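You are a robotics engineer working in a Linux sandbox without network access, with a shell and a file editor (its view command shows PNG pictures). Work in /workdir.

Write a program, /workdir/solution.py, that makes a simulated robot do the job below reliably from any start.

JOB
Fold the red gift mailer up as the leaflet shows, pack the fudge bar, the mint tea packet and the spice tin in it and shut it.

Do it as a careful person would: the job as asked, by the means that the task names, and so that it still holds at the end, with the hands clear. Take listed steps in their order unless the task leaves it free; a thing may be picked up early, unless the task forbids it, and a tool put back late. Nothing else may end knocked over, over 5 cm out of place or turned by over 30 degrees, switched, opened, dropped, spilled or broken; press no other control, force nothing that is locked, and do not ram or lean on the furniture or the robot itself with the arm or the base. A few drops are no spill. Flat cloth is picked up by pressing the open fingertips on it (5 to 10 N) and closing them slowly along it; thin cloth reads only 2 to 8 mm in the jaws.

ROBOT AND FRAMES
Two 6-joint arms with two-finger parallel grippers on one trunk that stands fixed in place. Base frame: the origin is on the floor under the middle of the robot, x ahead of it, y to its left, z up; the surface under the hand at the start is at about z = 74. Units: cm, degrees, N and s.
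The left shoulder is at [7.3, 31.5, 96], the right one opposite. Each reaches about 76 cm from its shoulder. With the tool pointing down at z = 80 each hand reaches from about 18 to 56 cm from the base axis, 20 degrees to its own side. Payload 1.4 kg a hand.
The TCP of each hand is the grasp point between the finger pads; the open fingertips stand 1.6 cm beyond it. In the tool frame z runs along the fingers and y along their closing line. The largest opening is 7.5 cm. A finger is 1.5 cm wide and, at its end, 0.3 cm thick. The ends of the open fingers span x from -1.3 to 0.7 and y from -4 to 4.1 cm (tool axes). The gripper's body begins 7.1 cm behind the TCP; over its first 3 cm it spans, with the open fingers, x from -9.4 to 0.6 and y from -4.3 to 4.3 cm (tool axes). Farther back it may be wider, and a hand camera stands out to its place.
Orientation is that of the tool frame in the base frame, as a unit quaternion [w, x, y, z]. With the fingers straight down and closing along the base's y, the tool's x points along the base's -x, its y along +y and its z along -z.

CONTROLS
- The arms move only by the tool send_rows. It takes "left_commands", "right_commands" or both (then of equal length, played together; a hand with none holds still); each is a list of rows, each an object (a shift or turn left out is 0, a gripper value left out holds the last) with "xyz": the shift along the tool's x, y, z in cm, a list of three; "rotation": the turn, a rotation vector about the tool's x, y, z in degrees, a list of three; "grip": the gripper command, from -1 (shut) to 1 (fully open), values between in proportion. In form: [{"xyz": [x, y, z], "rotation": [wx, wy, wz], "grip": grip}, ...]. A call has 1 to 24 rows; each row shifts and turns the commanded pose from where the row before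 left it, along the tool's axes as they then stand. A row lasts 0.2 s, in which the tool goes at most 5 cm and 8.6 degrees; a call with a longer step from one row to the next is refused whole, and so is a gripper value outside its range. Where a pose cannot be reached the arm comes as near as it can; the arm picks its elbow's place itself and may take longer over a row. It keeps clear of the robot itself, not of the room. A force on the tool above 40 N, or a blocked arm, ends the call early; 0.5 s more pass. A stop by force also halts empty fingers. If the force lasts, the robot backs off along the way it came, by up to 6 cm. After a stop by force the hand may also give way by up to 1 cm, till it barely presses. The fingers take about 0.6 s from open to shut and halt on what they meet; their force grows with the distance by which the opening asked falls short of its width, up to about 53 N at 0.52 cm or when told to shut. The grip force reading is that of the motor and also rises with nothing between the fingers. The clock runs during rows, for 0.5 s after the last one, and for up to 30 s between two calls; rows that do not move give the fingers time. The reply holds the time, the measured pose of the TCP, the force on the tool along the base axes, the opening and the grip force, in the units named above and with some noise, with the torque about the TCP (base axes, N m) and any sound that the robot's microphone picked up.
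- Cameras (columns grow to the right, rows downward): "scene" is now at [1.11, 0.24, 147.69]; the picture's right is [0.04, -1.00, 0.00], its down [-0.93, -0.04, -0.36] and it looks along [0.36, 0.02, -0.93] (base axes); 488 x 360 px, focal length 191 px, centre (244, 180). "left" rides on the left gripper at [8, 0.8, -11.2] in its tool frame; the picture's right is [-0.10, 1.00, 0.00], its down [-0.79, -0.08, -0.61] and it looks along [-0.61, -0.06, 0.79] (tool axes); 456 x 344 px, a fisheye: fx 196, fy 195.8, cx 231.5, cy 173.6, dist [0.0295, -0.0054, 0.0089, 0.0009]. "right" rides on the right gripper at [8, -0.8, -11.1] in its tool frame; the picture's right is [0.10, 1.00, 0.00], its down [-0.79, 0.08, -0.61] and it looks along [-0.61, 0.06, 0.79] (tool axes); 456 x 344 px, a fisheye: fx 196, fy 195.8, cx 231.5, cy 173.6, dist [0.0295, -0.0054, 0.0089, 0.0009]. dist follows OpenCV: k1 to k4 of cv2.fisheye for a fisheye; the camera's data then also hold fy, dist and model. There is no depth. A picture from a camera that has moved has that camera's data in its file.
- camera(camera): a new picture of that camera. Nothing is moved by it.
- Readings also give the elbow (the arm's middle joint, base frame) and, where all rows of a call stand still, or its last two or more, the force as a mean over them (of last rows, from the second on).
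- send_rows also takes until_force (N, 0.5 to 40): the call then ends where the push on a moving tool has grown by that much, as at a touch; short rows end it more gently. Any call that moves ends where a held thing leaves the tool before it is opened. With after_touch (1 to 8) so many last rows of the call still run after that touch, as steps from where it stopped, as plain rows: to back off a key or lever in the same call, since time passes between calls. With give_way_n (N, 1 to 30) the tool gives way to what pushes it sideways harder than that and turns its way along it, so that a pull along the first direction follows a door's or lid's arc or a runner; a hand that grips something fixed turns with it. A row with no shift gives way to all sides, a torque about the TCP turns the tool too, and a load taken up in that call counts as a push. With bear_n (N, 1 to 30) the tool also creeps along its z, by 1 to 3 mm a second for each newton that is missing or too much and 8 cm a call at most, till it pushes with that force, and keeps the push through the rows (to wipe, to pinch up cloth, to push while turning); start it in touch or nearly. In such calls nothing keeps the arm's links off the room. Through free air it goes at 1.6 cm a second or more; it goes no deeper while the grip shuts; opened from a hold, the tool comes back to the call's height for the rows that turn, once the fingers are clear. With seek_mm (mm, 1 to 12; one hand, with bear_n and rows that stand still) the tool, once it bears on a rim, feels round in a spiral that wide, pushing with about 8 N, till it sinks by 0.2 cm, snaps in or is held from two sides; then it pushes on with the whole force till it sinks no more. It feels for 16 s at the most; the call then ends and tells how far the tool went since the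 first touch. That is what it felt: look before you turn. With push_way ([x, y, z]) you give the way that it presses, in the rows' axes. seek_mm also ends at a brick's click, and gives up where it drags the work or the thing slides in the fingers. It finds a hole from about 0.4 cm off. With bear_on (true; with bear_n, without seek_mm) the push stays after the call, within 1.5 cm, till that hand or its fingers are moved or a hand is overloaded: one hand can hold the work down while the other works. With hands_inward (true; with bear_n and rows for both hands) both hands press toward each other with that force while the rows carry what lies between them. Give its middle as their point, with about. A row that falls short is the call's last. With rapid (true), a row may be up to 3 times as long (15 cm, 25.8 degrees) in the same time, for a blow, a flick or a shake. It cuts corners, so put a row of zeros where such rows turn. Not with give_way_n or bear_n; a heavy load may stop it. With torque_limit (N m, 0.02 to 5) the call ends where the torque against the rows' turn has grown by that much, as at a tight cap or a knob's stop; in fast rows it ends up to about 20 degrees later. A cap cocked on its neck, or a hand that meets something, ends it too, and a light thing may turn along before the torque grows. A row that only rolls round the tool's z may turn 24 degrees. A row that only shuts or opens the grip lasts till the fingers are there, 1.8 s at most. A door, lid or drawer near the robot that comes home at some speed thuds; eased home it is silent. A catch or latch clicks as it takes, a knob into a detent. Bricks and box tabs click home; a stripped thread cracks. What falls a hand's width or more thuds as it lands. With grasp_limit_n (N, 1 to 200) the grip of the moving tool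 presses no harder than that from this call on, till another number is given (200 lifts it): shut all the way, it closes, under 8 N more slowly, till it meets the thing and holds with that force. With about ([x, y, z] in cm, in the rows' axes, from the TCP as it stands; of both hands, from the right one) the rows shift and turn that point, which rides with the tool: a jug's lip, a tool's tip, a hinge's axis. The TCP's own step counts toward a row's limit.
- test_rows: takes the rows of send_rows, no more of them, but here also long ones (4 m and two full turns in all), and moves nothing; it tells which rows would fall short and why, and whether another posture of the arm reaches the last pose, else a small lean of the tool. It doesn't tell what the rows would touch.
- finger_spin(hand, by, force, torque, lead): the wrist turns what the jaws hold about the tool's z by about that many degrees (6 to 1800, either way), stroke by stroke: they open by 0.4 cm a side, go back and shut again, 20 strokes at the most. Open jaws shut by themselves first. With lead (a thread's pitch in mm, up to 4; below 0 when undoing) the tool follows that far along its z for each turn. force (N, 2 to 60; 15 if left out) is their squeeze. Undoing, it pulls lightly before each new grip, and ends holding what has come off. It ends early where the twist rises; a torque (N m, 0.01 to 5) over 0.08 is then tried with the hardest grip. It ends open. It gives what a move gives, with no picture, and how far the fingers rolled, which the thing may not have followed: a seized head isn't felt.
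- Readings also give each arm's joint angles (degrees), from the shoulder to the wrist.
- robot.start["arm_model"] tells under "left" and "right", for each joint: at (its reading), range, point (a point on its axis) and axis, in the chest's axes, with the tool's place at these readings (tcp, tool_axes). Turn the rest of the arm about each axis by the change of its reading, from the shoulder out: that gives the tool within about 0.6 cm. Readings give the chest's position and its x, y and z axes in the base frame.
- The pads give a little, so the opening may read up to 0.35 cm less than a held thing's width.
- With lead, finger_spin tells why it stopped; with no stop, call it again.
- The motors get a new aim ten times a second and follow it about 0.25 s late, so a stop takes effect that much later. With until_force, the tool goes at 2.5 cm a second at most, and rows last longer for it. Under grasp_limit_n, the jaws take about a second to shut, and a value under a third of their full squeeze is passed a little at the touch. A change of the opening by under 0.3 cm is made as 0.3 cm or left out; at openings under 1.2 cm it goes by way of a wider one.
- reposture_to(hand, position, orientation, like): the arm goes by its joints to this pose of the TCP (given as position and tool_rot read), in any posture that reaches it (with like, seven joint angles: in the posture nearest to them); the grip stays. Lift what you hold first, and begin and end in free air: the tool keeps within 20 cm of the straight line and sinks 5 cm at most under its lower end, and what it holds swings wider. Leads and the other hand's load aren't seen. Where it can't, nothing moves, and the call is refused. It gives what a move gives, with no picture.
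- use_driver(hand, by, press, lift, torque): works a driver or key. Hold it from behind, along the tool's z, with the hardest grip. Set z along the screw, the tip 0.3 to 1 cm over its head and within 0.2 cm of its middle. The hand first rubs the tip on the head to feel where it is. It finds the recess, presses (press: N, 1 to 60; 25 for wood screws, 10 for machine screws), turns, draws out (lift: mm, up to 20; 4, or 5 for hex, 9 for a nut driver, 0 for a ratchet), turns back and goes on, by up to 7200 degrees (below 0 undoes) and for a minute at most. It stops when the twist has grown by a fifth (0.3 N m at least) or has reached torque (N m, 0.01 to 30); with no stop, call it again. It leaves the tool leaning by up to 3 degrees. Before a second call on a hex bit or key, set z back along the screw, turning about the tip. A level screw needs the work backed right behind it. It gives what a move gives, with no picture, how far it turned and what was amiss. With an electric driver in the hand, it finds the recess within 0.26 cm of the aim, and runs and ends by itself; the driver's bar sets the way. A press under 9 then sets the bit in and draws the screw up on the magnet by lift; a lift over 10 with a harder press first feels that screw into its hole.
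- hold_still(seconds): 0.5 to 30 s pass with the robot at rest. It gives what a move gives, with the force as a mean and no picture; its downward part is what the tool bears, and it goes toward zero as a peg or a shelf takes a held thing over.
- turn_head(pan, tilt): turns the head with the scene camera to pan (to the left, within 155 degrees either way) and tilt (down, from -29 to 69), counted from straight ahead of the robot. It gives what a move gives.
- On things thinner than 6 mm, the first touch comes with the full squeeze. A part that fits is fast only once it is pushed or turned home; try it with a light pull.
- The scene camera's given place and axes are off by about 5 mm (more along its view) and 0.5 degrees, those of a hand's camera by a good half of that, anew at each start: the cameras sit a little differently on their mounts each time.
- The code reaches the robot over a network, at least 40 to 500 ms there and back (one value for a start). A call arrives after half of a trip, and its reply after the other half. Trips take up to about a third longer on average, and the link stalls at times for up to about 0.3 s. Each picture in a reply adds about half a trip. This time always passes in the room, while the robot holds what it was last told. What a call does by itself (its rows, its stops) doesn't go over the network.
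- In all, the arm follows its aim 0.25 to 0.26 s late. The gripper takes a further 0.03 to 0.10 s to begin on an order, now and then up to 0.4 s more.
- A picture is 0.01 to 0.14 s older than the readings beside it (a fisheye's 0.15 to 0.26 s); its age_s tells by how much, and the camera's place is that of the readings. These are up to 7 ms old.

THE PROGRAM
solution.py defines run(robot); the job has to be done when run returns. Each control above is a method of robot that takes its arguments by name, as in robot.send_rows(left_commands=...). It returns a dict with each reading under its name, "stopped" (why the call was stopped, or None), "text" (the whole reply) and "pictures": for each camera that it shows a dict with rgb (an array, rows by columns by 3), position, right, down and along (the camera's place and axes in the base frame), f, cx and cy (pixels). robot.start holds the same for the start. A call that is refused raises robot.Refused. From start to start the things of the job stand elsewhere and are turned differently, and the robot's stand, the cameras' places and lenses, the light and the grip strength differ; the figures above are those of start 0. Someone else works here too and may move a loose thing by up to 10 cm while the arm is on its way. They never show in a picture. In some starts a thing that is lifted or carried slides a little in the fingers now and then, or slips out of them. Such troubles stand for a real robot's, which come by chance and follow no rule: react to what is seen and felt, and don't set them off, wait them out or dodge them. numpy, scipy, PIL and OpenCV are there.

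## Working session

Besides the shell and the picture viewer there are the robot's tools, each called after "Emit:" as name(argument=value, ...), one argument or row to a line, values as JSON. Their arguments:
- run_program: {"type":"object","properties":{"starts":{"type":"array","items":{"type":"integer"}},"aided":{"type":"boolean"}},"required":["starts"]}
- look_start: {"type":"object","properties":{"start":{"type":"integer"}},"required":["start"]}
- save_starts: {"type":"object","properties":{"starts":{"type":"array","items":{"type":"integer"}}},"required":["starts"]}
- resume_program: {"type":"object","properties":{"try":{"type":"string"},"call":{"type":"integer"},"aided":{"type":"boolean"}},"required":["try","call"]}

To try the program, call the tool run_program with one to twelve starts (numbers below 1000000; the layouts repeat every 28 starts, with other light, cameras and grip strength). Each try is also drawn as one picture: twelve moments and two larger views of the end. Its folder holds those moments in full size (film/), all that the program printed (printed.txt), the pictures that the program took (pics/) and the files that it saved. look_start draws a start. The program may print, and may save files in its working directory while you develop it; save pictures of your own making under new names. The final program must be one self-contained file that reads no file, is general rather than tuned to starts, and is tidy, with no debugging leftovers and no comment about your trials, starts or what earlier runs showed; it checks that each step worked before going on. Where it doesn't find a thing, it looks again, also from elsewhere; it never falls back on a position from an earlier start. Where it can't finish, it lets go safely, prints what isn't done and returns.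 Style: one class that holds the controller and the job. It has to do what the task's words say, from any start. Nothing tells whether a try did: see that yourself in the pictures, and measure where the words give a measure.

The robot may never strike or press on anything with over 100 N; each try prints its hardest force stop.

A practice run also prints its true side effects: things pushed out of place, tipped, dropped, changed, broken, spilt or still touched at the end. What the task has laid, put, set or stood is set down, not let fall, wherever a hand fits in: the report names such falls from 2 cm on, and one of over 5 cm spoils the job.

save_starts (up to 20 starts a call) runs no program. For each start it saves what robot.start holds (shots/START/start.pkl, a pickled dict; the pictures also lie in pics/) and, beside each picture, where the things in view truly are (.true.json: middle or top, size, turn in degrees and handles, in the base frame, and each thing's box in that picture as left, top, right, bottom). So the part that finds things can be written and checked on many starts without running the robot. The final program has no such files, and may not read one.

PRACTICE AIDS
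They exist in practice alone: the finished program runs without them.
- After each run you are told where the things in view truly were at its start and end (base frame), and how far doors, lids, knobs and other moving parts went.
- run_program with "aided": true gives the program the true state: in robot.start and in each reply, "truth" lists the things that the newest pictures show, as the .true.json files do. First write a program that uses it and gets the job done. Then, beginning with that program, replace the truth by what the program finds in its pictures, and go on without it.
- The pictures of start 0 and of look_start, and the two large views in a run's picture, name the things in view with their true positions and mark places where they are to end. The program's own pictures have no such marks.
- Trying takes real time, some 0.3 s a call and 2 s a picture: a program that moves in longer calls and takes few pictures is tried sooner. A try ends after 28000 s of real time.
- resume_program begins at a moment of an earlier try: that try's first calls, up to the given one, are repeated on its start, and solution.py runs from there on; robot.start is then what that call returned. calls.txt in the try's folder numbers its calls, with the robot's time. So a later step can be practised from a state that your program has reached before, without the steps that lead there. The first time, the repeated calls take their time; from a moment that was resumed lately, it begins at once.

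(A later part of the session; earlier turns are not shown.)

View /workdir/runs/003_start0/film.png

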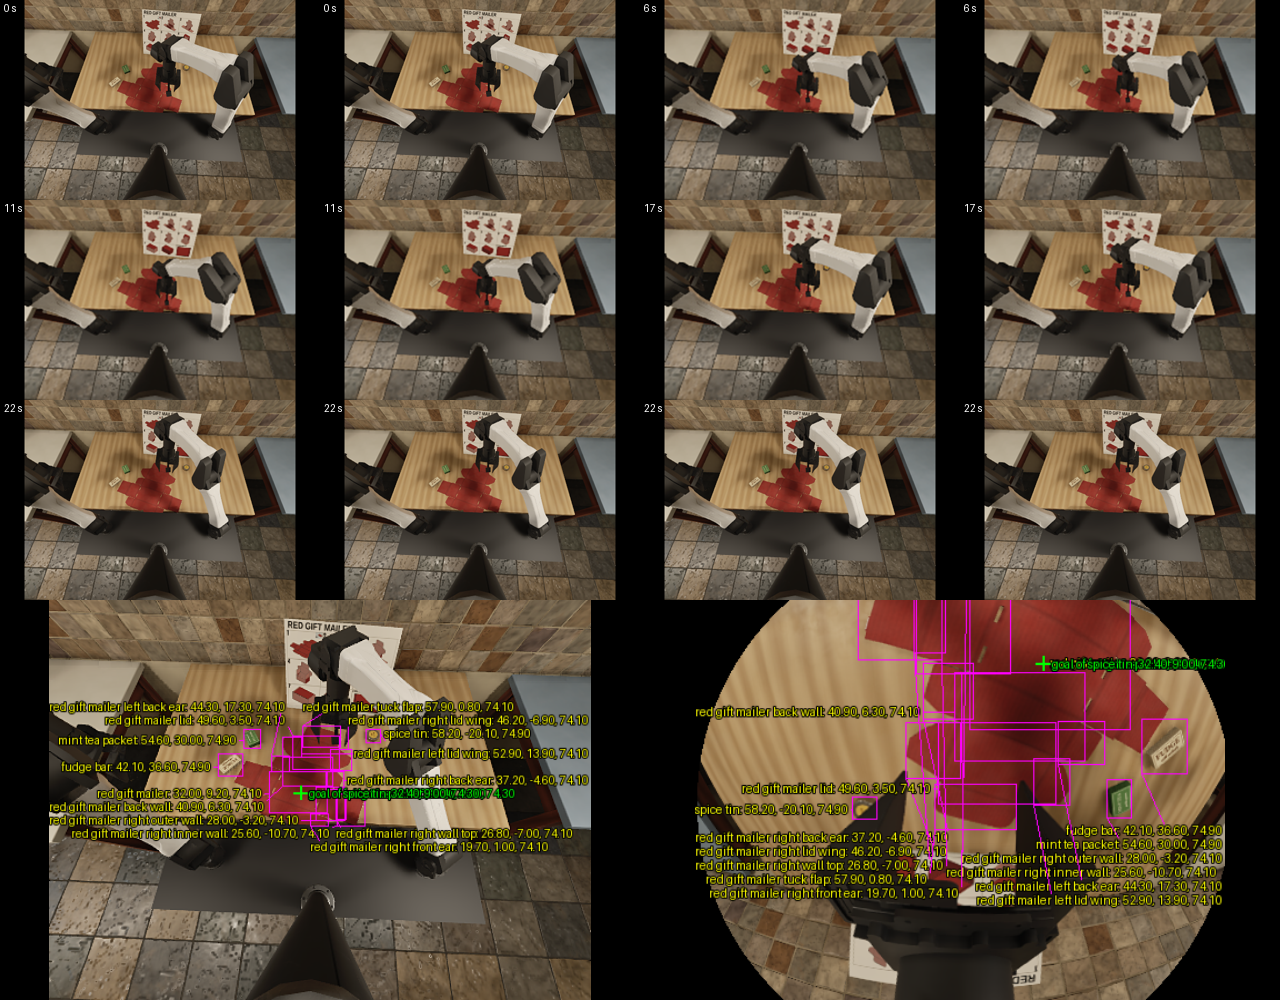

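```bash
cd /workdir; python3 -c "
import pickle
for i in range(28):
    d=pickle.load(open(f'shots/{i}/start.pkl','rb'))
    print(i,d['chest position'],d['left_position'],d['right_position'],d['head pan, tilt'],d['pictures']['scene']['f'],d['pictures']['left']['f'],d['pictures']['left']['cx'],d['pictures']['left']['cy'],d['arm_model']['left']['point'][0],d['left_tool_rot'],d['right_tool_rot'][0:2])
"
mkdir -p dev; cat > dev/kin.py <<'E'
import numpy as np
from scipy.spatial.transform import Rotation as Ro
def q2R(q): return Ro.from_quat([q[1],q[2],q[3],q[0]]).as_matrix()
def rotv(v):
    v=np.asarray(v,float); a=np.linalg.norm(v)
    if a<1e-12: return np.eye(3)
    k=v/a; K=np.array([[0,-k[2],k[1]],[k[2],0,-k[0]],[-k[1],k[0],0]])
    return np.eye(3)+np.sin(a)*K+(1-np.cos(a))*K@K
def logR(R): return Ro.from_matrix(R).as_rotvec()
def unit(v): v=np.asarray(v,float); return v/np.linalg.norm(v)
J6=[0,1,3,4,5,6]
class Arm:
    def __init__(s,m,chest):
        s.q0=np.radians(np.array(m['at'])[J6]); s.lim=np.radians(np.array(m['range'])[J6])
        s.pt=np.array(m['point'])[J6]+chest; s.ax=np.array([unit(a) for a in np.array(m['axis'])[J6]])
        s.p0=np.array(m['tcp'])+chest; s.R0=Ro.from_matrix(np.array(m['tool_axes']).T).as_matrix()
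    def fk(s,q,full=False):
        R=np.eye(3); t=np.zeros(3); P=[];A=[]
        for i in range(6):
            P.append(R@s.pt[i]+t); A.append(R@s.ax[i])
            Ri=rotv(s.ax[i]*(q[i]-s.q0[i])); t=t+R@(s.pt[i]-Ri@s.pt[i]); R=R@Ri
        p=R@s.p0+t; R=R@s.R0
        if full:
            P=np.array(P);A=np.array(A)
            return p,R,np.vstack([np.cross(A,p-P).T,A.T]),P
        return p,R
    def ik(s,p,R,q,it=40):
        q=np.array(q,float); W=np.array([1,1,1,20,20,20.])
        for k in range(it):
            pp,RR,J,_=s.fk(q,True)
            e=np.r_[p-pp,logR(R@RR.T)]*W
            if np.abs(e).max()<2e-3: break
            J=J*W[:,None]
            d=np.linalg.solve(J.T@J+0.5*np.eye(6),J.T@e)
            q=np.clip(q+d*min(1,0.4/np.abs(d).max()),s.lim[:,0],s.lim[:,1])
        return q,np.abs(e).max()
def tool(z,x):
    z=unit(z); x=np.asarray(x,float); x=unit(x-z*(x@z)); return np.column_stack([x,np.cross(z,x),z])
E
cat > dev/t1.py <<'E'
import pickle,sys; sys.path.insert(0,'/workdir/dev')
from kin import *
d=pickle.load(open('shots/0/start.pkl','rb'))
A=Arm(d['arm_model']['right'],np.array(d['chest position']))
for q in ([36.8,47.2,44,85.6,89.8,36.5],[47.7,29.4,100.9,49.7,89.6,46.8]):
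    p,R=A.fk(np.radians(q)); print(p,Ro.from_matrix(R).as_quat())
p,R,J,P=A.fk(np.radians([0,0,90,0,90,0]),True); print(P.round(2),p.round(2),R.round(3),J[3:].T.round(3),sep='\n')
E
python3 dev/t1.py
```

```text
0 [-0.01, -0.0, 96.02] [25.07, 58.91, 95.09] [26.96, -2.28, 95.09] [2.4, 68.8] 190.6 196.0 231.5 173.6 [6.0, 30.0, -4.09] [-0.001, -0.005, 1.0, 0.007] [-0.002, -0.008]
1 [-0.0, 0.0, 95.99] [31.25, 10.97, 99.09] [29.08, -16.28, 97.69] [-17.5, 66.6] 186.3 196.0 231.5 173.6 [6.0, 30.0, -4.09] [-0.003, 0.006, 1.0, -0.005] [-0.002, -0.003]
2 [-0.0, -0.0, 95.99] [24.92, 34.08, 94.95] [26.85, 2.37, 97.5] [8.2, 62.9] 237.6 196.0 231.5 173.6 [6.0, 30.0, -4.09] [0.0, 0.009, 1.0, 0.005] [-0.004, -0.01]
3 [0.0, -0.02, 95.98] [28.18, 42.18, 95.08] [26.87, 2.09, 95.21] [14.4, 59.2] 211.2 196.0 231.5 173.6 [6.0, 30.0, -4.09] [-0.002, -0.004, 1.0, 0.004] [-0.003, -0.008]
4 [0.0, 0.02, 95.99] [19.96, 51.95, 100.93] [26.84, -4.05, 95.12] [5.2, 66.2] 185.4 196.0 231.5 173.6 [6.0, 30.0, -4.09] [-0.007, -0.006, 1.0, 0.002] [0.001, -0.008]
5 [-0.01, 0.01, 96.0] [30.79, 12.2, 95.09] [30.96, -12.02, 97.91] [-1.1, 59.3] 228.4 196.0 231.5 173.6 [6.0, 30.0, -4.09] [-0.001, 0.007, 1.0, -0.007] [-0.003, -0.005]
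6 [-0.01, 0.02, 96.01] [32.22, 9.38, 95.1] [31.34, -23.85, 95.1] [-9.7, 55.9] 211.4 196.0 231.5 173.6 [6.0, 30.0, -4.09] [0.004, 0.005, 1.0, 0.004] [-0.001, -0.002]
7 [-0.02, -0.01, 95.99] [30.63, 25.02, 97.59] [26.72, -5.81, 95.07] [13.9, 60.4] 238.8 196.0 231.5 173.6 [6.0, 30.0, -4.09] [0.001, 0.003, 1.0, 0.0] [0.004, -0.006]
8 [-0.0, -0.02, 96.0] [25.79, 8.41, 99.25] [34.26, -19.39, 95.09] [0.8, 61.2] 244.3 196.0 231.5 173.6 [6.0, 30.0, -4.09] [-0.001, 0.005, 1.0, -0.003] [-0.003, -0.004]
9 [0.0, 0.01, 96.0] [32.23, 9.56, 95.08] [34.65, -18.16, 95.11] [-2.5, 52.0] 192.8 196.0 231.5 173.6 [6.0, 30.0, -4.09] [0.004, 0.003, 1.0, 0.004] [-0.011, -0.003]
10 [-0.0, -0.02, 96.0] [33.66, 30.24, 94.93] [37.49, -44.34, 95.19] [23.5, 65.2] 205.5 196.0 231.5 173.6 [6.0, 30.0, -4.09] [-0.006, 0.007, 1.0, -0.005] [0.004, 0.006]
11 [-0.0, 0.01, 96.0] [32.5, 52.41, 95.22] [35.93, -15.96, 95.1] [4.4, 60.1] 241.5 196.0 231.5 173.6 [6.0, 30.0, -4.09] [0.003, -0.006, 1.0, 0.006] [0.0, -0.006]
12 [-0.03, 0.01, 96.0] [30.6, 54.66, 95.21] [30.6, -12.7, 95.0] [-3.8, 49.6] 187.5 196.0 231.5 173.6 [6.0, 30.0, -4.09] [0.002, -0.006, 1.0, 0.006] [-0.002, -0.006]
13 [-0.0, -0.0, 96.0] [23.31, 49.45, 97.9] [25.88, -7.83, 99.18] [7.9, 55.6] 214.7 196.0 231.5 173.6 [6.0, 30.0, -4.09] [-0.003, -0.005, 1.0, 0.005] [-0.003, -0.007]
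14 [0.02, -0.0, 96.01] [30.43, 25.03, 94.95] [26.96, 1.17, 95.12] [10.4, 60.0] 213.9 196.0 231.5 173.6 [6.0, 30.0, -4.09] [-0.001, 0.001, 1.0, -0.004] [-0.001, -0.008]
15 [0.02, -0.02, 96.0] [32.16, 9.55, 95.07] [34.27, -19.33, 95.08] [-0.9, 63.0] 228.5 196.0 231.5 173.6 [6.0, 30.0, -4.09] [0.003, 0.003, 1.0, 0.004] [-0.002, -0.003]
16 [-0.0, 0.0, 96.0] [29.23, 26.75, 99.6] [26.83, -2.89, 95.19] [12.3, 63.0] 247.1 196.0 231.5 173.6 [6.0, 30.0, -4.09] [0.001, 0.003, 1.0, 0.005] [-0.003, -0.006]
17 [-0.01, 0.01, 96.01] [33.53, 20.47, 94.91] [26.65, -4.84, 95.03] [11.0, 61.3] 243.1 196.0 231.5 173.6 [6.0, 30.0, -4.09] [-0.003, 0.005, 1.0, -0.004] [0.001, -0.009]
18 [-0.01, -0.02, 95.99] [25.16, 47.42, 98.72] [31.72, -9.43, 95.06] [-8.8, 67.2] 194.9 196.0 231.5 173.6 [6.0, 30.0, -4.09] [-0.004, -0.005, 1.0, 0.002] [-0.002, -0.006]
19 [-0.0, 0.0, 95.99] [29.01, 16.56, 97.69] [31.28, -11.3, 95.16] [3.8, 56.4] 249.5 196.0 231.5 173.6 [6.0, 30.0, -4.09] [0.001, 0.006, 1.0, 0.003] [0.002, -0.008]
20 [-0.01, -0.01, 95.99] [37.14, 32.47, 94.99] [26.9, -4.4, 98.93] [6.3, 61.7] 246.1 196.0 231.5 173.6 [6.0, 30.0, -4.09] [0.0, 0.009, 1.0, 0.004] [0.004, -0.008]
21 [-0.0, -0.02, 96.0] [28.55, 56.56, 95.07] [26.77, -5.47, 99.0] [-1.7, 60.3] 241.5 196.0 231.5 173.6 [6.0, 30.0, -4.09] [0.0, -0.006, 1.0, 0.008] [0.004, -0.006]
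22 [-0.0, -0.01, 96.0] [31.39, 23.7, 95.2] [26.93, -1.8, 95.06] [3.7, 60.2] 202.4 196.0 231.5 173.6 [6.0, 30.0, -4.09] [-0.004, 0.003, 1.0, 0.005] [-0.003, -0.007]
23 [0.01, 0.01, 96.01] [28.32, 17.56, 100.81] [25.48, -9.13, 101.22] [3.4, 60.5] 243.6 196.0 231.5 173.6 [6.0, 30.0, -4.09] [-0.004, 0.003, 1.0, -0.005] [-0.003, -0.008]
24 [-0.0, 0.01, 96.0] [34.07, 27.39, 95.06] [26.9, -4.81, 95.06] [3.9, 63.7] 191.0 196.0 231.5 173.6 [6.0, 30.0, -4.09] [0.002, 0.003, 1.0, 0.001] [0.004, -0.007]
25 [0.0, 0.01, 95.98] [25.62, 58.55, 95.09] [26.62, -6.34, 98.43] [8.8, 56.2] 217.0 196.0 231.5 173.6 [6.0, 30.0, -4.09] [0.001, -0.005, 1.0, 0.007] [0.003, -0.003]
26 [-0.01, 0.01, 96.0] [25.94, 46.94, 100.97] [35.97, -15.93, 95.12] [-11.2, 68.8] 182.9 196.0 231.5 173.6 [6.0, 30.0, -4.09] [-0.003, -0.006, 1.0, 0.004] [-0.001, -0.005]
27 [0.02, -0.02, 95.99] [30.65, 24.72, 95.08] [27.0, -2.49, 95.12] [-1.2, 59.6] 197.2 196.0 231.5 173.6 [6.0, 30.0, -4.09] [-0.001, 0.003, 1.0, -0.005] [0.001, -0.008]
[39.45747281 -1.61785828 95.26658159] [-0.00268198  0.99960418  0.0180488   0.02141325]
[26.75656857 -2.23465131 83.74529307] [-0.00787152  0.99996309  0.00235961 -0.00250833]
[[  5.99 -30.    91.93]
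 [  7.99 -29.99  96.02]
 [  7.99 -30.   122.42]
 [ 32.49 -30.   128.42]
 [ 39.89 -29.99 132.37]
 [ 43.42 -30.   128.42]]
[ 56.52 -30.   124.02]
[[ 0. -0.  1.]
 [ 0.  1.  0.]
 [-1.  0.  0.]]
[[ 0.  0.  1.]
 [-0.  1.  0.]
 [-0.  1.  0.]
 [-0.  1.  0.]
 [ 0.  0. -1.]
 [ 1.  0.  0.]]
```

```bash
cd /workdir; cat > dev/bot0.py <<'E'
import numpy as np, pickle, os, time
from kin import *
from PIL import Image
H=('left','right')
DOWN=tool([0,0,-1],[-1,0,0])
def Rz(a): return rotv([0,0,np.radians(a)])
def Ry(a): return rotv([0,np.radians(a),0])
def Rx(a): return rotv([np.radians(a),0,0])
class Bot:
    def __init__(s,robot):
        s.robot=robot; s.r=robot.start
        d=pickle.load(open('/workdir/shots/0/start.pkl','rb'))
        s.arm={h:Arm(d['arm_model'][h],np.array([0,0,96.])) for h in H}
        s.cmd={h:s.pose(h) for h in H}; s.log=[]; s.n=0
    def pose(s,h): return np.array(s.r[h+'_position'],float),q2R(s.r[h+'_tool_rot'])
    def q(s,h): return np.radians(np.array(s.r[h+'_joint angles'])[J6])
    def note(s,r):
        s.r=r; s.n+=1
        s.log.append(dict(r={k:v for k,v in r.items() if k!='pictures'},cmd=dict(s.cmd)))
        if r['stopped']: print('STOP',s.n,r['stopped'])
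    def play(s,paths,**kw):
        n=max(len(v) for v in paths.values())
        for i in range(0,n,24):
            rows={}
            for h,path in paths.items():
                out=[]
                for k in range(i,min(n,i+24)):
                    p,R,g=path[min(k,len(path)-1)]; p0,R0=s.cmd[h]
                    row={'xyz':(R0.T@(p-p0)).tolist(),'rotation':np.degrees(logR(R0.T@R)).tolist()}
                    if g is not None: row['grip']=g
                    out.append(row); s.cmd[h]=(p,R)
                rows[h+'_commands']=out
            s.note(s.robot.send_rows(**rows,**kw))
    def line(s,h,p,R=None,g=None,step=3,rs=7):
        p0,R0=s.cmd[h]; R=R0 if R is None else R; p=np.array(p,float); w=logR(R0.T@R)
        n=int(max(1,np.ceil(np.linalg.norm(p-p0)/step),np.ceil(np.degrees(np.linalg.norm(w))/rs)))
        return [(p0+(p-p0)*k/n,R0@rotv(w*k/n),g) for k in range(1,n+1)]
    def go(s,h,p,R=None,g=None,step=3,**kw): s.play({h:s.line(h,p,R,g,step)},**kw)
    def goq(s,h,q,g=None):
        A=s.arm[h]; q0,_=A.ik(*s.cmd[h],s.q(h)); n=int(max(1,np.ceil(np.degrees(np.abs(q-q0).max())/3.5)))
        s.play({h:[A.fk(q0+(q-q0)*k/n)+(g,) for k in range(1,n+1)]})
    def pic(s,c,name):
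        r=s.robot.camera(camera=c); s.n+=1; P=r['pictures'][c]
        Image.fromarray(P['rgb']).save(name+'.png'); pickle.dump(dict(P,r={k:v for k,v in s.r.items() if k!='pictures'},truth=r.get('truth')),open(name+'.pkl','wb')); return P
    def save(s): pickle.dump(s.log,open('log.pkl','wb'))
E
cat > solution.py <<'E'
import sys; sys.path.insert(0,'/workdir/dev')
from bot0 import *
def run(robot):
    b=Bot(robot); rng=np.random.default_rng(0)
    # gripper portraits
    b.go('right',[36,-8,92],DOWN)
    b.go('left',[34,14,92],Rz(-90)@DOWN)
    Rl=Rz(-90)@Ry(-40)@DOWN
    b.go('left',[36,8,90],Rl); b.pic('left','side_open')
    b.go('right',[36,-8,92],DOWN,g=-1); b.go('right',[36,-8,92],DOWN,g=-1); b.pic('left','side_shut'); b.pic('right','own_shut')
    b.go('right',[36,-8,92],Rz(90)@DOWN); b.pic('left','front_shut')
    b.go('right',[36,-8,92],Rz(90)@DOWN,g=1); b.go('right',[36,-8,92],Rz(90)@DOWN,g=1);b.pic('left','front_open'); b.pic('right','own_open'); b.pic('scene','sc')
    b.go('left',[34,35,92],DOWN)
    b.go('right',[36,-8,92],DOWN)
    b.go('right',[58,-3,92],Ry(-50)@DOWN); b.pic('right','leaf1')
    b.go('right',[40,-25,92],DOWN)
    for h in H:
        qb=b.q(h); qb[3]=np.radians(55); qb[2]=np.radians(80);qb[1]=np.radians(38)
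        b.goq(h,qb)
    for i in range(30):
        paths={}
        for h in H:
            A=b.arm[h]; q0,_=A.ik(*b.cmd[h],b.q(h))
            if i==0: b.__dict__['qb'+h]=q0
            q=b.__dict__['qb'+h]+np.radians(rng.uniform(-1,1,6)*[10,5,5,10,15,20])
            n=8
            paths[h]=[A.fk(q0+(q-q0)*k/n)+(None,) for k in range(1,n+1)]
        b.play(paths)
        if i%3==0: b.play({h:[b.cmd[h]+(None,)]*5 for h in H})
    b.save()
E
```

```text
(no output)
```

Emit:
run_program(
  starts=[0],
)

```text
start 0: the program ran to its end; ended at 121 s after 62 calls; force stops 0; side effects: none; picture: runs/004_start0/film.png
truly, at the start (base frame, cm): red gift mailer middle [32.0, 9.2, 74.1], turned -108.0 degrees; fudge bar middle [42.1, 36.6, 74.9], turned 139.0 degrees; red gift mailer inside top [32.4, 9.0, 74.3], turned -108.0 degrees; mint tea packet middle [54.6, 30.0, 74.9], turned -149.0 degrees; spice tin middle [58.2, -20.1, 74.9], turned -178.0 degrees; red gift mailer right outer wall middle [28.0, -3.2, 74.1], turned to -0.0 degrees (shut 90.0, open 0.0); red gift mailer right wall top middle [26.8, -7.0, 74.1], turned to 0.0 degrees (shut 90.0, open 0.0); red gift mailer right inner wall middle [25.6, -10.7, 74.1], turned to 0.0 degrees (shut 90.0, open 0.0); red gift mailer right front ear middle [19.7, 1.0, 74.1], turned to -0.0 degrees (shut 90.0, open 0.0); red gift mailer right back ear middle [37.2, -4.6, 74.1], turned to 0.0 degrees (shut 90.0, open 0.0); red gift mailer front wall middle [23.2, 12.0, 74.1], turned to -0.0 degrees (shut 90.0, open 0.0); red gift mailer back wall middle [40.9, 6.3, 74.1], turned to -0.0 degrees (shut 90.0, open 0.0); red gift mailer right lid wing middle [46.2, -6.9, 74.1], turned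 to 0.0 degrees (shut 90.0, open 0.0); red gift mailer lid middle [49.6, 3.5, 74.1], turned to -0.0 degrees (shut 90.0, open 0.0); red gift mailer left front ear middle [26.8, 22.9, 74.1], turned to -0.0 degrees (shut 90.0, open 0.0); red gift mailer left outer wall middle [36.0, 21.5, 74.1], turned to -0.0 degrees (shut 90.0, open 0.0)
truly, at the end (base frame, cm): red gift mailer middle [32.0, 9.2, 74.1], turned -108.0 degrees; fudge bar middle [42.1, 36.6, 74.9], turned 139.0 degrees; red gift mailer inside top [32.4, 9.0, 74.3], turned -108.0 degrees; mint tea packet middle [54.6, 30.0, 74.9], turned -149.0 degrees; spice tin middle [58.2, -20.1, 74.9], turned -178.0 degrees; red gift mailer left inner wall middle [38.5, 29.1, 74.1], turned to 0.0 degrees (shut 90.0, open 0.0); red gift mailer left wall top middle [37.2, 25.3, 74.1], turned to 0.0 degrees (shut 90.0, open 0.0); red gift mailer left outer wall middle [36.0, 21.5, 74.1], turned to -0.0 degrees (shut 90.0, open 0.0); red gift mailer left back ear middle [44.3, 17.3, 74.1], turned to 0.0 degrees (shut 90.0, open 0.0); red gift mailer right lid wing middle [46.2, -6.9, 74.1], turned to 0.0 degrees (shut 90.0, open 0.0); red gift mailer left front ear middle [26.8, 22.9, 74.1], turned to -0.0 degrees (shut 90.0, open 0.0); red gift mailer left lid wing middle [52.9, 13.9, 74.1], turned to 0.0 degrees (shut 90.0, open 0.0); red gift mailer right back ear middle [37.2, -4.6, 74.1], turned to 0.0 degrees (shut 90.0, open 0.0); red gift mailer right inner wall middle [25.6, -10.7, 74.1], turned to 0.0 degrees (shut 90.0, open 0.0); red gift mailer right wall top middle [26.8, -7.0, 74.1], turned to 0.0 degrees (shut 90.0, open 0.0); red gift mailer right outer wall middle [28.0, -3.2, 74.1], turned to -0.0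 degrees (shut 90.0, open 0.0)
truly, parts that move: red gift mailer right outer wall turns from 90 (shut) to 0 (open) degrees: -0 at the start, -0 to -0 on the way, -0 at the end; red gift mailer right wall top turns from 90 (shut) to 0 (open) degrees: 0 at the start, 0 to 0 on the way, 0 at the end; red gift mailer right inner wall turns from 90 (shut) to 0 (open) degrees: 0 at the start, 0 to 0 on the way, 0 at the end; red gift mailer right front ear turns from 90 (shut) to 0 (open) degrees: -0 at the start, -0 to -0 on the way, -0 at the end; red gift mailer right back ear turns from 90 (shut) to 0 (open) degrees: 0 at the start, 0 to 0 on the way, 0 at the end; red gift mailer front wall turns from 90 (shut) to 0 (open) degrees: -0 at the start, -0 to -0 on the way, -0 at the end; red gift mailer back wall turns from 90 (shut) to 0 (open) degrees: -0 at the start, -0 to -0 on the way, -0 at the end; red gift mailer right lid wing turns from 90 (shut) to 0 (open) degrees: 0 at the start, 0 to 0 on the way, 0 at the end
```

```bash
cd /workdir; cat > dev/mont.py <<'E'
import sys
from PIL import Image, ImageDraw
def mont(files,out,cols=3,scale=1.0):
    ims=[Image.open(f).convert('RGB') for f in files]
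    w=int(max(i.width for i in ims)*scale); h=int(max(i.height for i in ims)*scale)
    W=Image.new('RGB',(w*cols,h*((len(ims)+cols-1)//cols)))
    for k,(f,i) in enumerate(zip(files,ims)):
        i=i.resize((int(i.width*scale),int(i.height*scale)),Image.LANCZOS); ImageDraw.Draw(i).text((3,3),f.split('/')[-1],fill=(255,255,0)); W.paste(i,((k%cols)*w,(k//cols)*h))
    W.save(out)
if __name__=='__main__': mont(sys.argv[3:],'/workdir/v/a.png',int(sys.argv[1]),float(sys.argv[2]))
E
cd runs/004_start0; cat printed.txt; python3 ../../dev/mont.py 3 1.4 side_open.png side_shut.png own_shut.png front_shut.png front_open.png leaf1.png; cd /workdir
cat > dev/t2.py <<'E'
import pickle,sys; sys.path.insert(0,'/workdir/dev')
from kin import *
np.set_printoptions(precision=2,suppress=True,linewidth=200)
d=pickle.load(open('shots/0/start.pkl','rb'))
L=pickle.load(open('runs/004_start0/log.pkl','rb'))
for h in ('left','right'):
    A=Arm(d['arm_model'][h],np.array([0,0,96.]))
    D=[];T=[];S=[];qp=None;E=[]
    for l in L[-41:]:
        r=l['r']; q=np.radians(np.array(r[h+'_joint angles'])[J6]); qc,e=A.ik(*l['cmd'][h],q)
        p,R,J,_=A.fk(q,True); J=J.copy(); J[:3]/=100
        tau=J.T@np.r_[r[h+'_wrist_force'],r[h+'_moment']]
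        E.append(p-r[h+'_position'])
        if qp is not None: D.append(np.degrees(qc-q)); T.append(tau); S.append(np.degrees(qc-qp))
        qp=qc
    D=np.array(D);T=np.array(T);S=np.array(S)
    print(h,np.abs(E).max(0))
    for k in range(14): print(S[k],D[k],T[k])
    for j in range(6):
        m=np.abs(S[:,j])>2
        X=np.c_[np.sign(S[m,j]),np.ones(m.sum())]; c=np.linalg.lstsq(X,D[m,j],rcond=None)[0]
        k=np.polyfit(np.radians(D[:,j]),T[:,j],1)
        print(j,'dead',c,'res',(D[m,j]-X@c).std().round(2),'kp',k,(T[:,j]-np.polyval(k,np.radians(D[:,j]))).std().round(3))
E
python3 dev/t2.py
```

```text
left [0.05 0.05 0.06]
[ 2.74 -2.3  -4.59 -9.67  9.4  16.51] [ 0.34 -0.9  -0.89 -1.07  0.9   0.91] [-0.45  1.75  1.6   0.68  0.04 -0.08]
[ 0. -0.  0. -0.  0.  0.] [ 0.24 -0.9  -0.89 -0.67  0.8   0.51] [-0.24  0.89  0.59  0.15 -0.01 -0.04]
[  4.41  -2.36   6.89   3.18   1.5  -14.85] [ 0.35 -1.36  0.3   0.91  0.7  -0.84] [ 0.34 -0.61 -2.62 -2.21 -0.2   0.03]
[-4.84  3.5   2.68 16.1  -5.33  4.36] [-0.29  1.34  0.07  1.12 -0.53  0.32] [ 0.1  -0.54 -0.04  0.29  0.05  0.  ]
[ -2.59   5.06  -0.63 -12.46  -3.42 -13.14] [-0.38  1.09 -0.56 -0.44 -0.75 -0.53] [ 0.11  0.05  1.57  1.52 -0.03  0.18]
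[0. 0. 0. 0. 0. 0.] [-0.38  1.09 -0.56 -0.44 -0.75 -0.53] [ 0.44  0.28  1.5   1.3  -0.2   0.21]
[ -8.04  -0.57  -1.47  -2.37   9.15 -10.53] [-0.22  0.53 -0.93 -0.61  0.69 -0.66] [-0.41  1.07  2.24  1.53 -0.08  0.14]
[  6.41  -6.34  -6.96   6.82 -17.33  24.54] [ 0.09 -1.42 -1.09  0.91 -0.94  0.58] [-0.4   0.67 -0.1  -0.54  0.3  -0.11]
[ 0.72  7.56  4.09 -3.1   9.65 12.92] [ 0.31  1.35  0.3  -0.4   0.71  0.6 ] [-0.53 -1.22 -0.89 -0.1   0.17 -0.13]
[ 0.  0. -0.  0. -0.  0.] [ 0.31  1.35  0.2  -0.2   0.61  0.5 ] [-0.24 -1.35 -0.8   0.06  0.05 -0.1 ]
[ -0.51  -2.2    2.11  10.14 -15.16 -10.64] [-0.11 -0.86  0.41  0.84 -1.05 -0.74] [-0.16 -0.15 -0.94 -0.86  0.13  0.04]
[ -5.32   2.38   1.79  -2.19  10.95 -19.87] [-0.12  1.53  0.2  -0.05  0.8  -1.01] [ 0.06 -0.34 -0.03  0.27 -0.14  0.11]
[ -2.17  -2.41  -2.76 -15.88   7.18  -8.66] [-0.29 -0.98 -0.86 -1.03  0.98 -0.86] [ 0.14  1.12  1.05  0.42 -0.25  0.09]
[-0. -0.  0. -0. -0. -0.] [-0.29 -0.98 -0.76 -0.73  0.88 -0.56] [-0.02  1.71  1.54  0.58 -0.22  0.12]
0 dead [ 0.24 -0.02] res 0.1 kp [-43.7   -0.04] 0.252
1 dead [ 1.27 -0.01] res 0.29 kp [-13.73   0.34] 0.89
2 dead [ 0.76 -0.3 ] res 0.41 kp [-88.46  -0.23] 0.951
3 dead [0.86 0.19] res 0.27 kp [1.44 0.2 ] 1.118
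4 dead [ 0.95 -0.08] res 0.2 kp [-4.88 -0.04] 0.135
5 dead [ 0.82 -0.03] res 0.22 kp [-5.79  0.01] 0.075
right [0.05 0.06 0.06]
[  2.13   2.3    0.44   8.7    9.48 -19.89] [ 0.33  1.29 -0.06  0.7   0.98 -1.19] [-0.42 -0.1   0.77  0.78  0.07  0.06]
[ 0. -0.  0. -0.  0. -0.] [ 0.33  1.29 -0.06  0.5   0.68 -0.69] [-0.65 -0.12  0.69  0.71  0.13  0.06]
[ -6.14  -3.07  -5.15 -16.22  -4.36  25.78] [-0.41 -1.27 -1.22 -1.01 -0.88  1.39] [ 0.14  1.37  0.75  0.04  0.01 -0.07]
[  7.77  -0.34   1.07  11.94  -4.36 -13.48] [ 0.37 -1.01 -0.25  1.23 -0.54 -0.79] [-0.31 -0.33 -2.01 -1.89  0.16  0.03]
[-1.88 -0.51  2.57  3.38 -8.95 12.52] [-0.51 -1.32  0.12  0.81 -0.69  0.63] [-0.05 -0.52 -1.89 -1.59  0.08 -0.04]
[-0.  0. -0.  0.  0. -0.] [-0.51 -1.32  0.12  0.51 -0.69  0.43] [-0.06 -0.19 -1.56 -1.48  0.09 -0.02]
[ -5.16  -1.88   0.59  -1.88   0.1  -22.85] [-0.28 -1.4   0.2  -0.27 -0.58 -1.22] [ 0.44 -0.41 -1.75 -1.47 -0.16  0.06]
[ -2.73   7.92  -0.85 -13.82  11.95  35.01] [-0.41  1.22 -0.85 -0.49  0.67  0.79] [ 0.28  0.92  2.16  1.64 -0.16 -0.14]
[14.99 -4.82  3.93  7.84 -2.99 -5.65] [ 0.28 -1.8   0.68  0.55 -0.72 -0.77] [-0.28 -0.84 -2.76 -2.23  0.12  0.16]
[ 0.  0. -0.  0.  0.  0.] [ 0.18 -1.8   0.68  0.25 -0.62 -0.77] [-0.38 -0.01 -1.81 -1.81  0.17  0.16]
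[-0.43  5.08 -7.43  7.32 13.56  6.86] [ 0.05  1.08 -0.55  0.57  1.04  0.99] [-0.33  0.72  1.66  1.2   0.01 -0.17]
[ -2.51  -0.44   2.51  -6.49 -16.15  -1.05] [-0.36  0.74  0.46 -0.72 -1.02 -0.16] [ 0.4  -0.39  0.04  0.32 -0.17  0.08]
[ -0.88  -4.11   6.63  -9.46  11.96 -34.57] [-0.44 -1.17 -0.01 -0.58  1.24 -1.43] [ 0.92 -0.3  -2.12 -1.82 -0.45  0.12]
[-0. -0.  0. -0. -0. -0.] [-0.34 -1.17 -0.11  0.02  0.94 -0.53] [ 1.   -0.27 -2.21 -1.91 -0.49  0.12]
0 dead [0.3  0.04] res 0.09 kp [-52.24  -0.04] 0.307
1 dead [ 1.37 -0.09] res 0.16 kp [4.47 0.28] 0.795
2 dead [ 0.72 -0.39] res 0.28 kp [-108.59   -0.73] 1.085
3 dead [0.79 0.12] res 0.23 kp [ 9.04 -0.23] 1.312
4 dead [1.   0.01] res 0.23 kp [-6.51  0.02] 0.177
5 dead [1.  0.1] res 0.29 kp [-5.55 -0.01] 0.058
```

View /workdir/v/a.png

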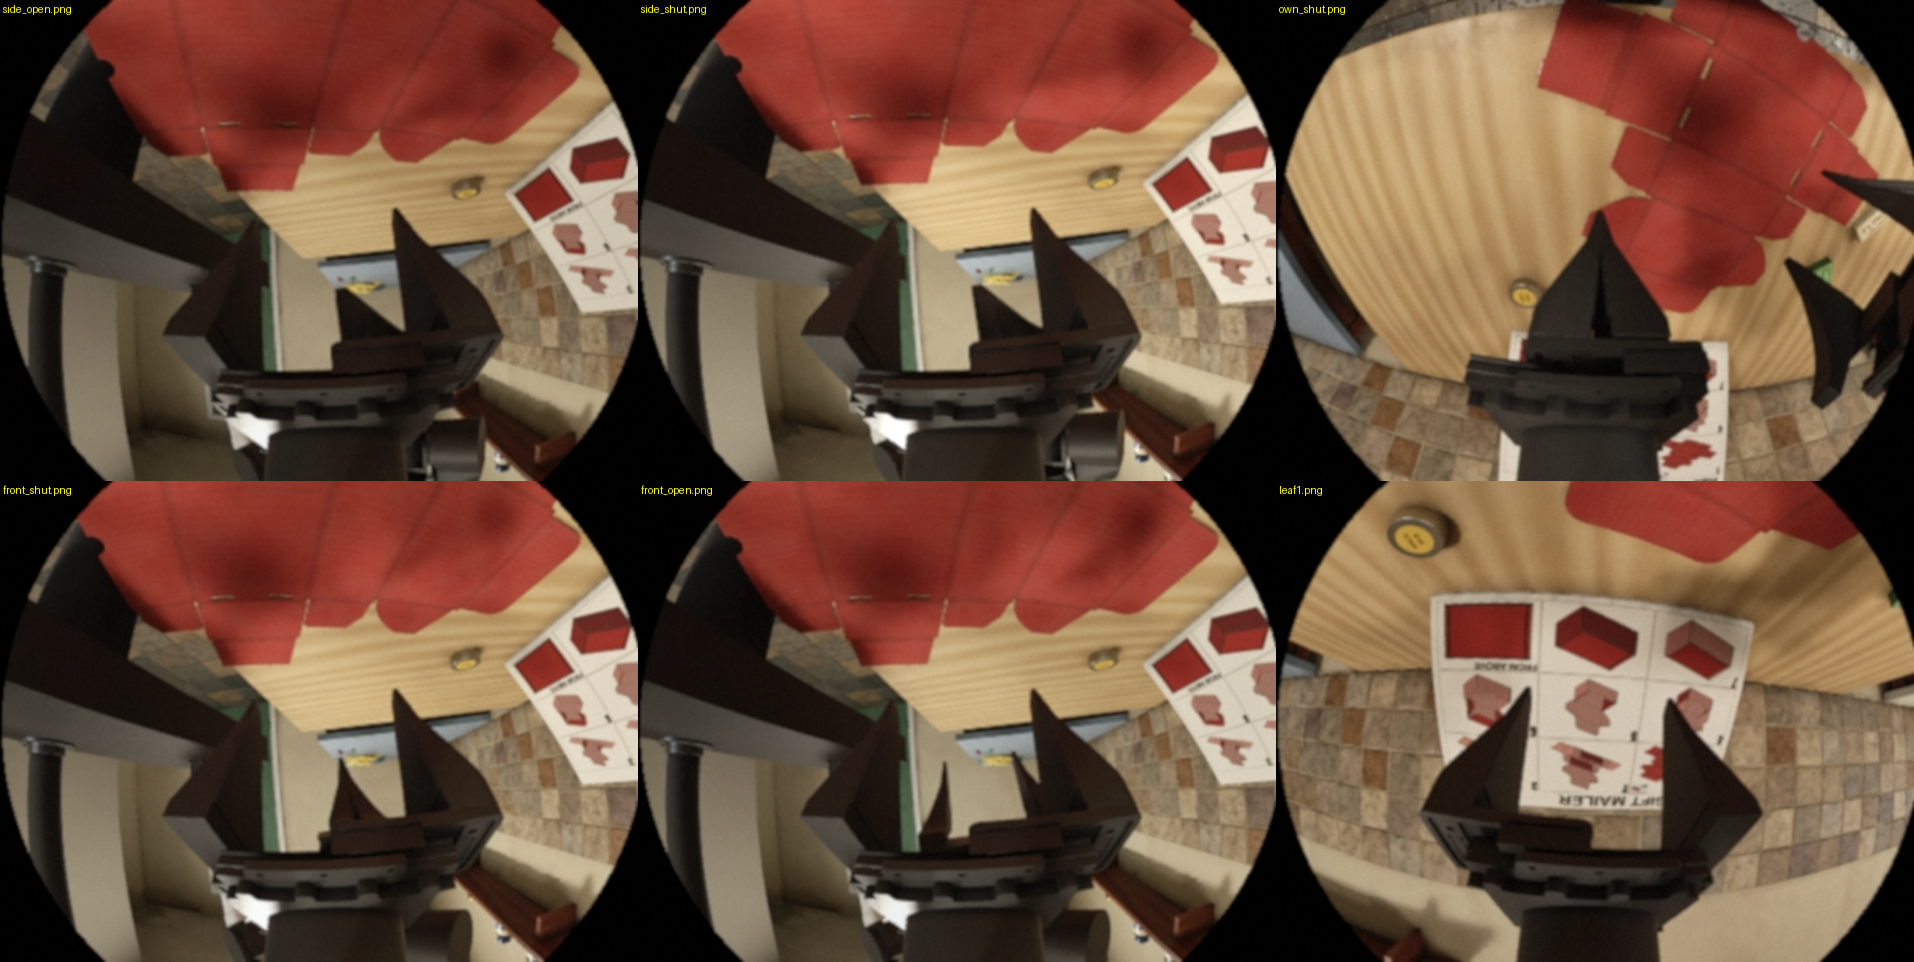

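```bash
cd /workdir; cat > dev/bot1.py <<'E'
import numpy as np, pickle, os, time, glob
from kin import *
from PIL import Image
np.set_printoptions(precision=2,suppress=True,linewidth=200)
H=('left','right')
DOWN=tool([0,0,-1],[-1,0,0])
def Rz(a): return rotv([0,0,np.radians(a)])
def Ry(a): return rotv([0,np.radians(a),0])
def Rx(a): return rotv([np.radians(a),0,0])
DEAD=np.radians([0.27,1.3,0.72,0.75,0.85,0.75]); OFFS=np.radians([0,-0.05,-0.35,0.15,0,0])
TIP=np.array([-0.3,0,1.6])
SH={'left':np.array([6,30.]),'right':np.array([6,-30.])}
class Bot:
    def __init__(s,robot):
        s.robot=robot; s.r=robot.start
        d=pickle.load(open('/workdir/shots/0/start.pkl','rb'))
        s.arm={h:Arm(d['arm_model'][h],np.array([0,0,96.])) for h in H}
        s.S=dict(cmd={h:s.pose(h) for h in H},des={h:s.pose(h) for h in H},qd={h:s.q(h) for h in H},dirn={h:np.zeros(6) for h in H},n=0)
        s.log=[]; s.truth={}
        if s.r.get('time',1)>0.01:
            for f in sorted(glob.glob('/workdir/runs/*/log.pkl'))[::-1]:
                m=[l for l in pickle.load(open(f,'rb')) if 'S' in l and l['r']['time']==s.r['time'] and np.abs(np.array(l['r']['left_position']+l['r']['right_position'])-np.array(s.r['left_position']+s.r['right_position'])).max()<0.1]
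                if m: s.S=m[-1]['S']; print('resumed from',f,s.S['n']); break
            else: raise Exception('no state')
        s.upd(s.r)
    def upd(s,r):
        for t in r.get('truth') or []: s.truth[t['name'].replace('red gift mailer','').strip() or 'box']=dict(t,n=s.S['n'])
    def pose(s,h): return np.array(s.r[h+'_position'],float),q2R(s.r[h+'_tool_rot'])
    def tip(s,h,off=TIP): p,R=s.pose(h); return p+R@off
    def q(s,h): return s.arm[h].ik(*s.pose(h),np.radians(np.array(s.r[h+'_joint angles'])[J6]))[0]
    def note(s,r):
        s.r=r; s.S['n']+=1; s.upd(r)
        s.log.append(pickle.loads(pickle.dumps(dict(r={k:v for k,v in r.items() if k!='pictures'},S=s.S))))
        if r['stopped']: print('STOP',s.S['n'],r['stopped'])
        for k in r:
            if 'sound' in k or 'heard' in k: print('SOUND',s.S['n'],r[k])
    def send(s,paths,**kw):
        n=max(len(v) for v in paths.values()); cmd=s.S['cmd']
        for i in range(0,n,24):
            rows={}
            for h,path in paths.items():
                out=[]
                for k in range(i,min(n,i+24)):
                    p,R,g=path[min(k,len(path)-1)]; p0,R0=cmd[h]
                    row={'xyz':(R0.T@(p-p0)).tolist(),'rotation':np.degrees(logR(R0.T@R)).tolist()}
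                    if g is not None: row['grip']=g
                    out.append(row); cmd[h]=(p,R)
                rows[h+'_commands']=out
            s.note(s.robot.send_rows(**rows,**kw))
    def play(s,paths,**kw):
        out={}
        for h,path in paths.items():
            A=s.arm[h]; o=[]; q0=s.S['qd'][h]
            for p,R,g in path:
                q,e=A.ik(p,R,q0)
                if e>0.2: print('IK short',h,round(e,1),p,np.degrees(q))
                s.S['dirn'][h]=np.clip(s.S['dirn'][h]+(q-q0)/np.radians(0.15),-1,1); q0=q
                o.append(A.fk(np.clip(q+OFFS+DEAD*s.S['dirn'][h],A.lim[:,0]+.01,A.lim[:,1]-.01))+(g,))
            s.S['qd'][h]=q0; s.S['des'][h]=(p,R); out[h]=o
        s.send(out,**kw)
    def seg(s,a,b,g=None,step=2.5,rs=6):
        (p0,R0),(p,R)=a,b; w=logR(R0.T@R)
        n=int(max(1,np.ceil(np.linalg.norm(p-p0)/step),np.ceil(np.degrees(np.linalg.norm(w))/rs)))
        return [(p0+(p-p0)*k/n,R0@rotv(w*k/n),g) for k in range(1,n+1)]
    def path(s,h,pts,g=None,step=2.5,off=TIP):
        p,R=s.S['des'][h]; a=(p+R@off,R); o=[]
        for w in pts:
            if not isinstance(w,tuple): w=(w,a[1])
            b=(np.array(w[0],float),w[1]); o+=s.seg(a,b,w[2] if len(w)>2 else g,step); a=b
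        return [(p-R@off,R,g) for p,R,g in o]
    def go(s,h,*pts,g=None,step=2.5,off=TIP,**kw): s.play({h:s.path(h,pts,g,step,off)},**kw)
    def grip(s,h,g,**kw): s.send({h:[s.S['cmd'][h]+(g,)]},**kw)
    def pic(s,c,name=None):
        r=s.robot.camera(camera=c); s.S['n']+=1; P=r['pictures'][c]; s.upd(r)
        name=name or f"p{s.S['n']:03d}_{c}"
        Image.fromarray(P['rgb']).save(name+'.png'); pickle.dump(dict(P,r={k:v for k,v in s.r.items() if k!='pictures'},truth=r.get('truth')),open(name+'.pkl','wb')); return P
    def save(s): pickle.dump(s.log,open('log.pkl','wb'))
    def frame(s):
        t=s.truth['box']; return np.array([t['centre'][0],t['centre'][1],74.]),Rz(t['yaw'])
    def show(s,h,tag='',names=None,off=TIP):
        c,B=s.frame(); t=s.truth['box']; p,R=s.S['des'][h]
        ang=' '.join(f"{''.join(w[0] for w in k.split()) if k not in('lid',) else k}{'g' if 'wing' in k else ''}={v['now']:.0f}" for k,v in s.truth.items() if 'now' in v and v['n']>=s.S['n']-0 and abs(v['now'])>0.5)
        print(s.S['n'],tag,'des',(p+R@off-c)@B,'at',(s.tip(h,off)-c)@B,'F',s.r[h+'_wrist_force'],'w',s.r[h+'_gripper_width'],'box',t['centre'],t['yaw'],t['tilt'],ang)
def main(robot,f):
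    b=Bot(robot)
    try: f(b)
    finally: b.save()
E
cat > solution.py <<'E'
import sys; sys.path.insert(0,'/workdir/dev')
from bot1 import *
def job(b):
    b.go('right',([34,-8,83],DOWN))
    b.go('left',([34,25,92],Rz(-60)@DOWN))
    Rl=Rz(-90)@Ry(-80)@DOWN
    b.go('left',([35,1,92],Rl)); b.pic('left','side_open')
    b.go('right',([34,-8,83],Rz(90)@DOWN));b.pic('left','front_open')
    b.grip('right',-1); b.pic('left','front_shut')
    b.go('right',([34,-8,83],DOWN)); b.pic('left','side_shut')
    b.go('left',([34,20,92],Rz(-60)@DOWN),g=-1)
    c,B=b.frame(); W=lambda *p:c+B@np.array(p,float)
    b.go('left',W(-3,0,4)); b.show('left')
    for z in (2,1.5,1,0.5,0,-0.5,-1,-2,-3):
        b.go('left',W(-3,0,z)); b.show('left')
    R=B@Ry(30)@Rz(90)@DOWN
    b.go('right',(W(27,0,8),R),W(27,0,3)); b.pic('scene')
    for z in (2,1.5,1,0.5,0,-0.5,-1):
        b.go('right',W(27,0,z)); b.show('right')
    b.pic('right')
def run(robot): main(robot,job)
E
```

```text
(no output)
```

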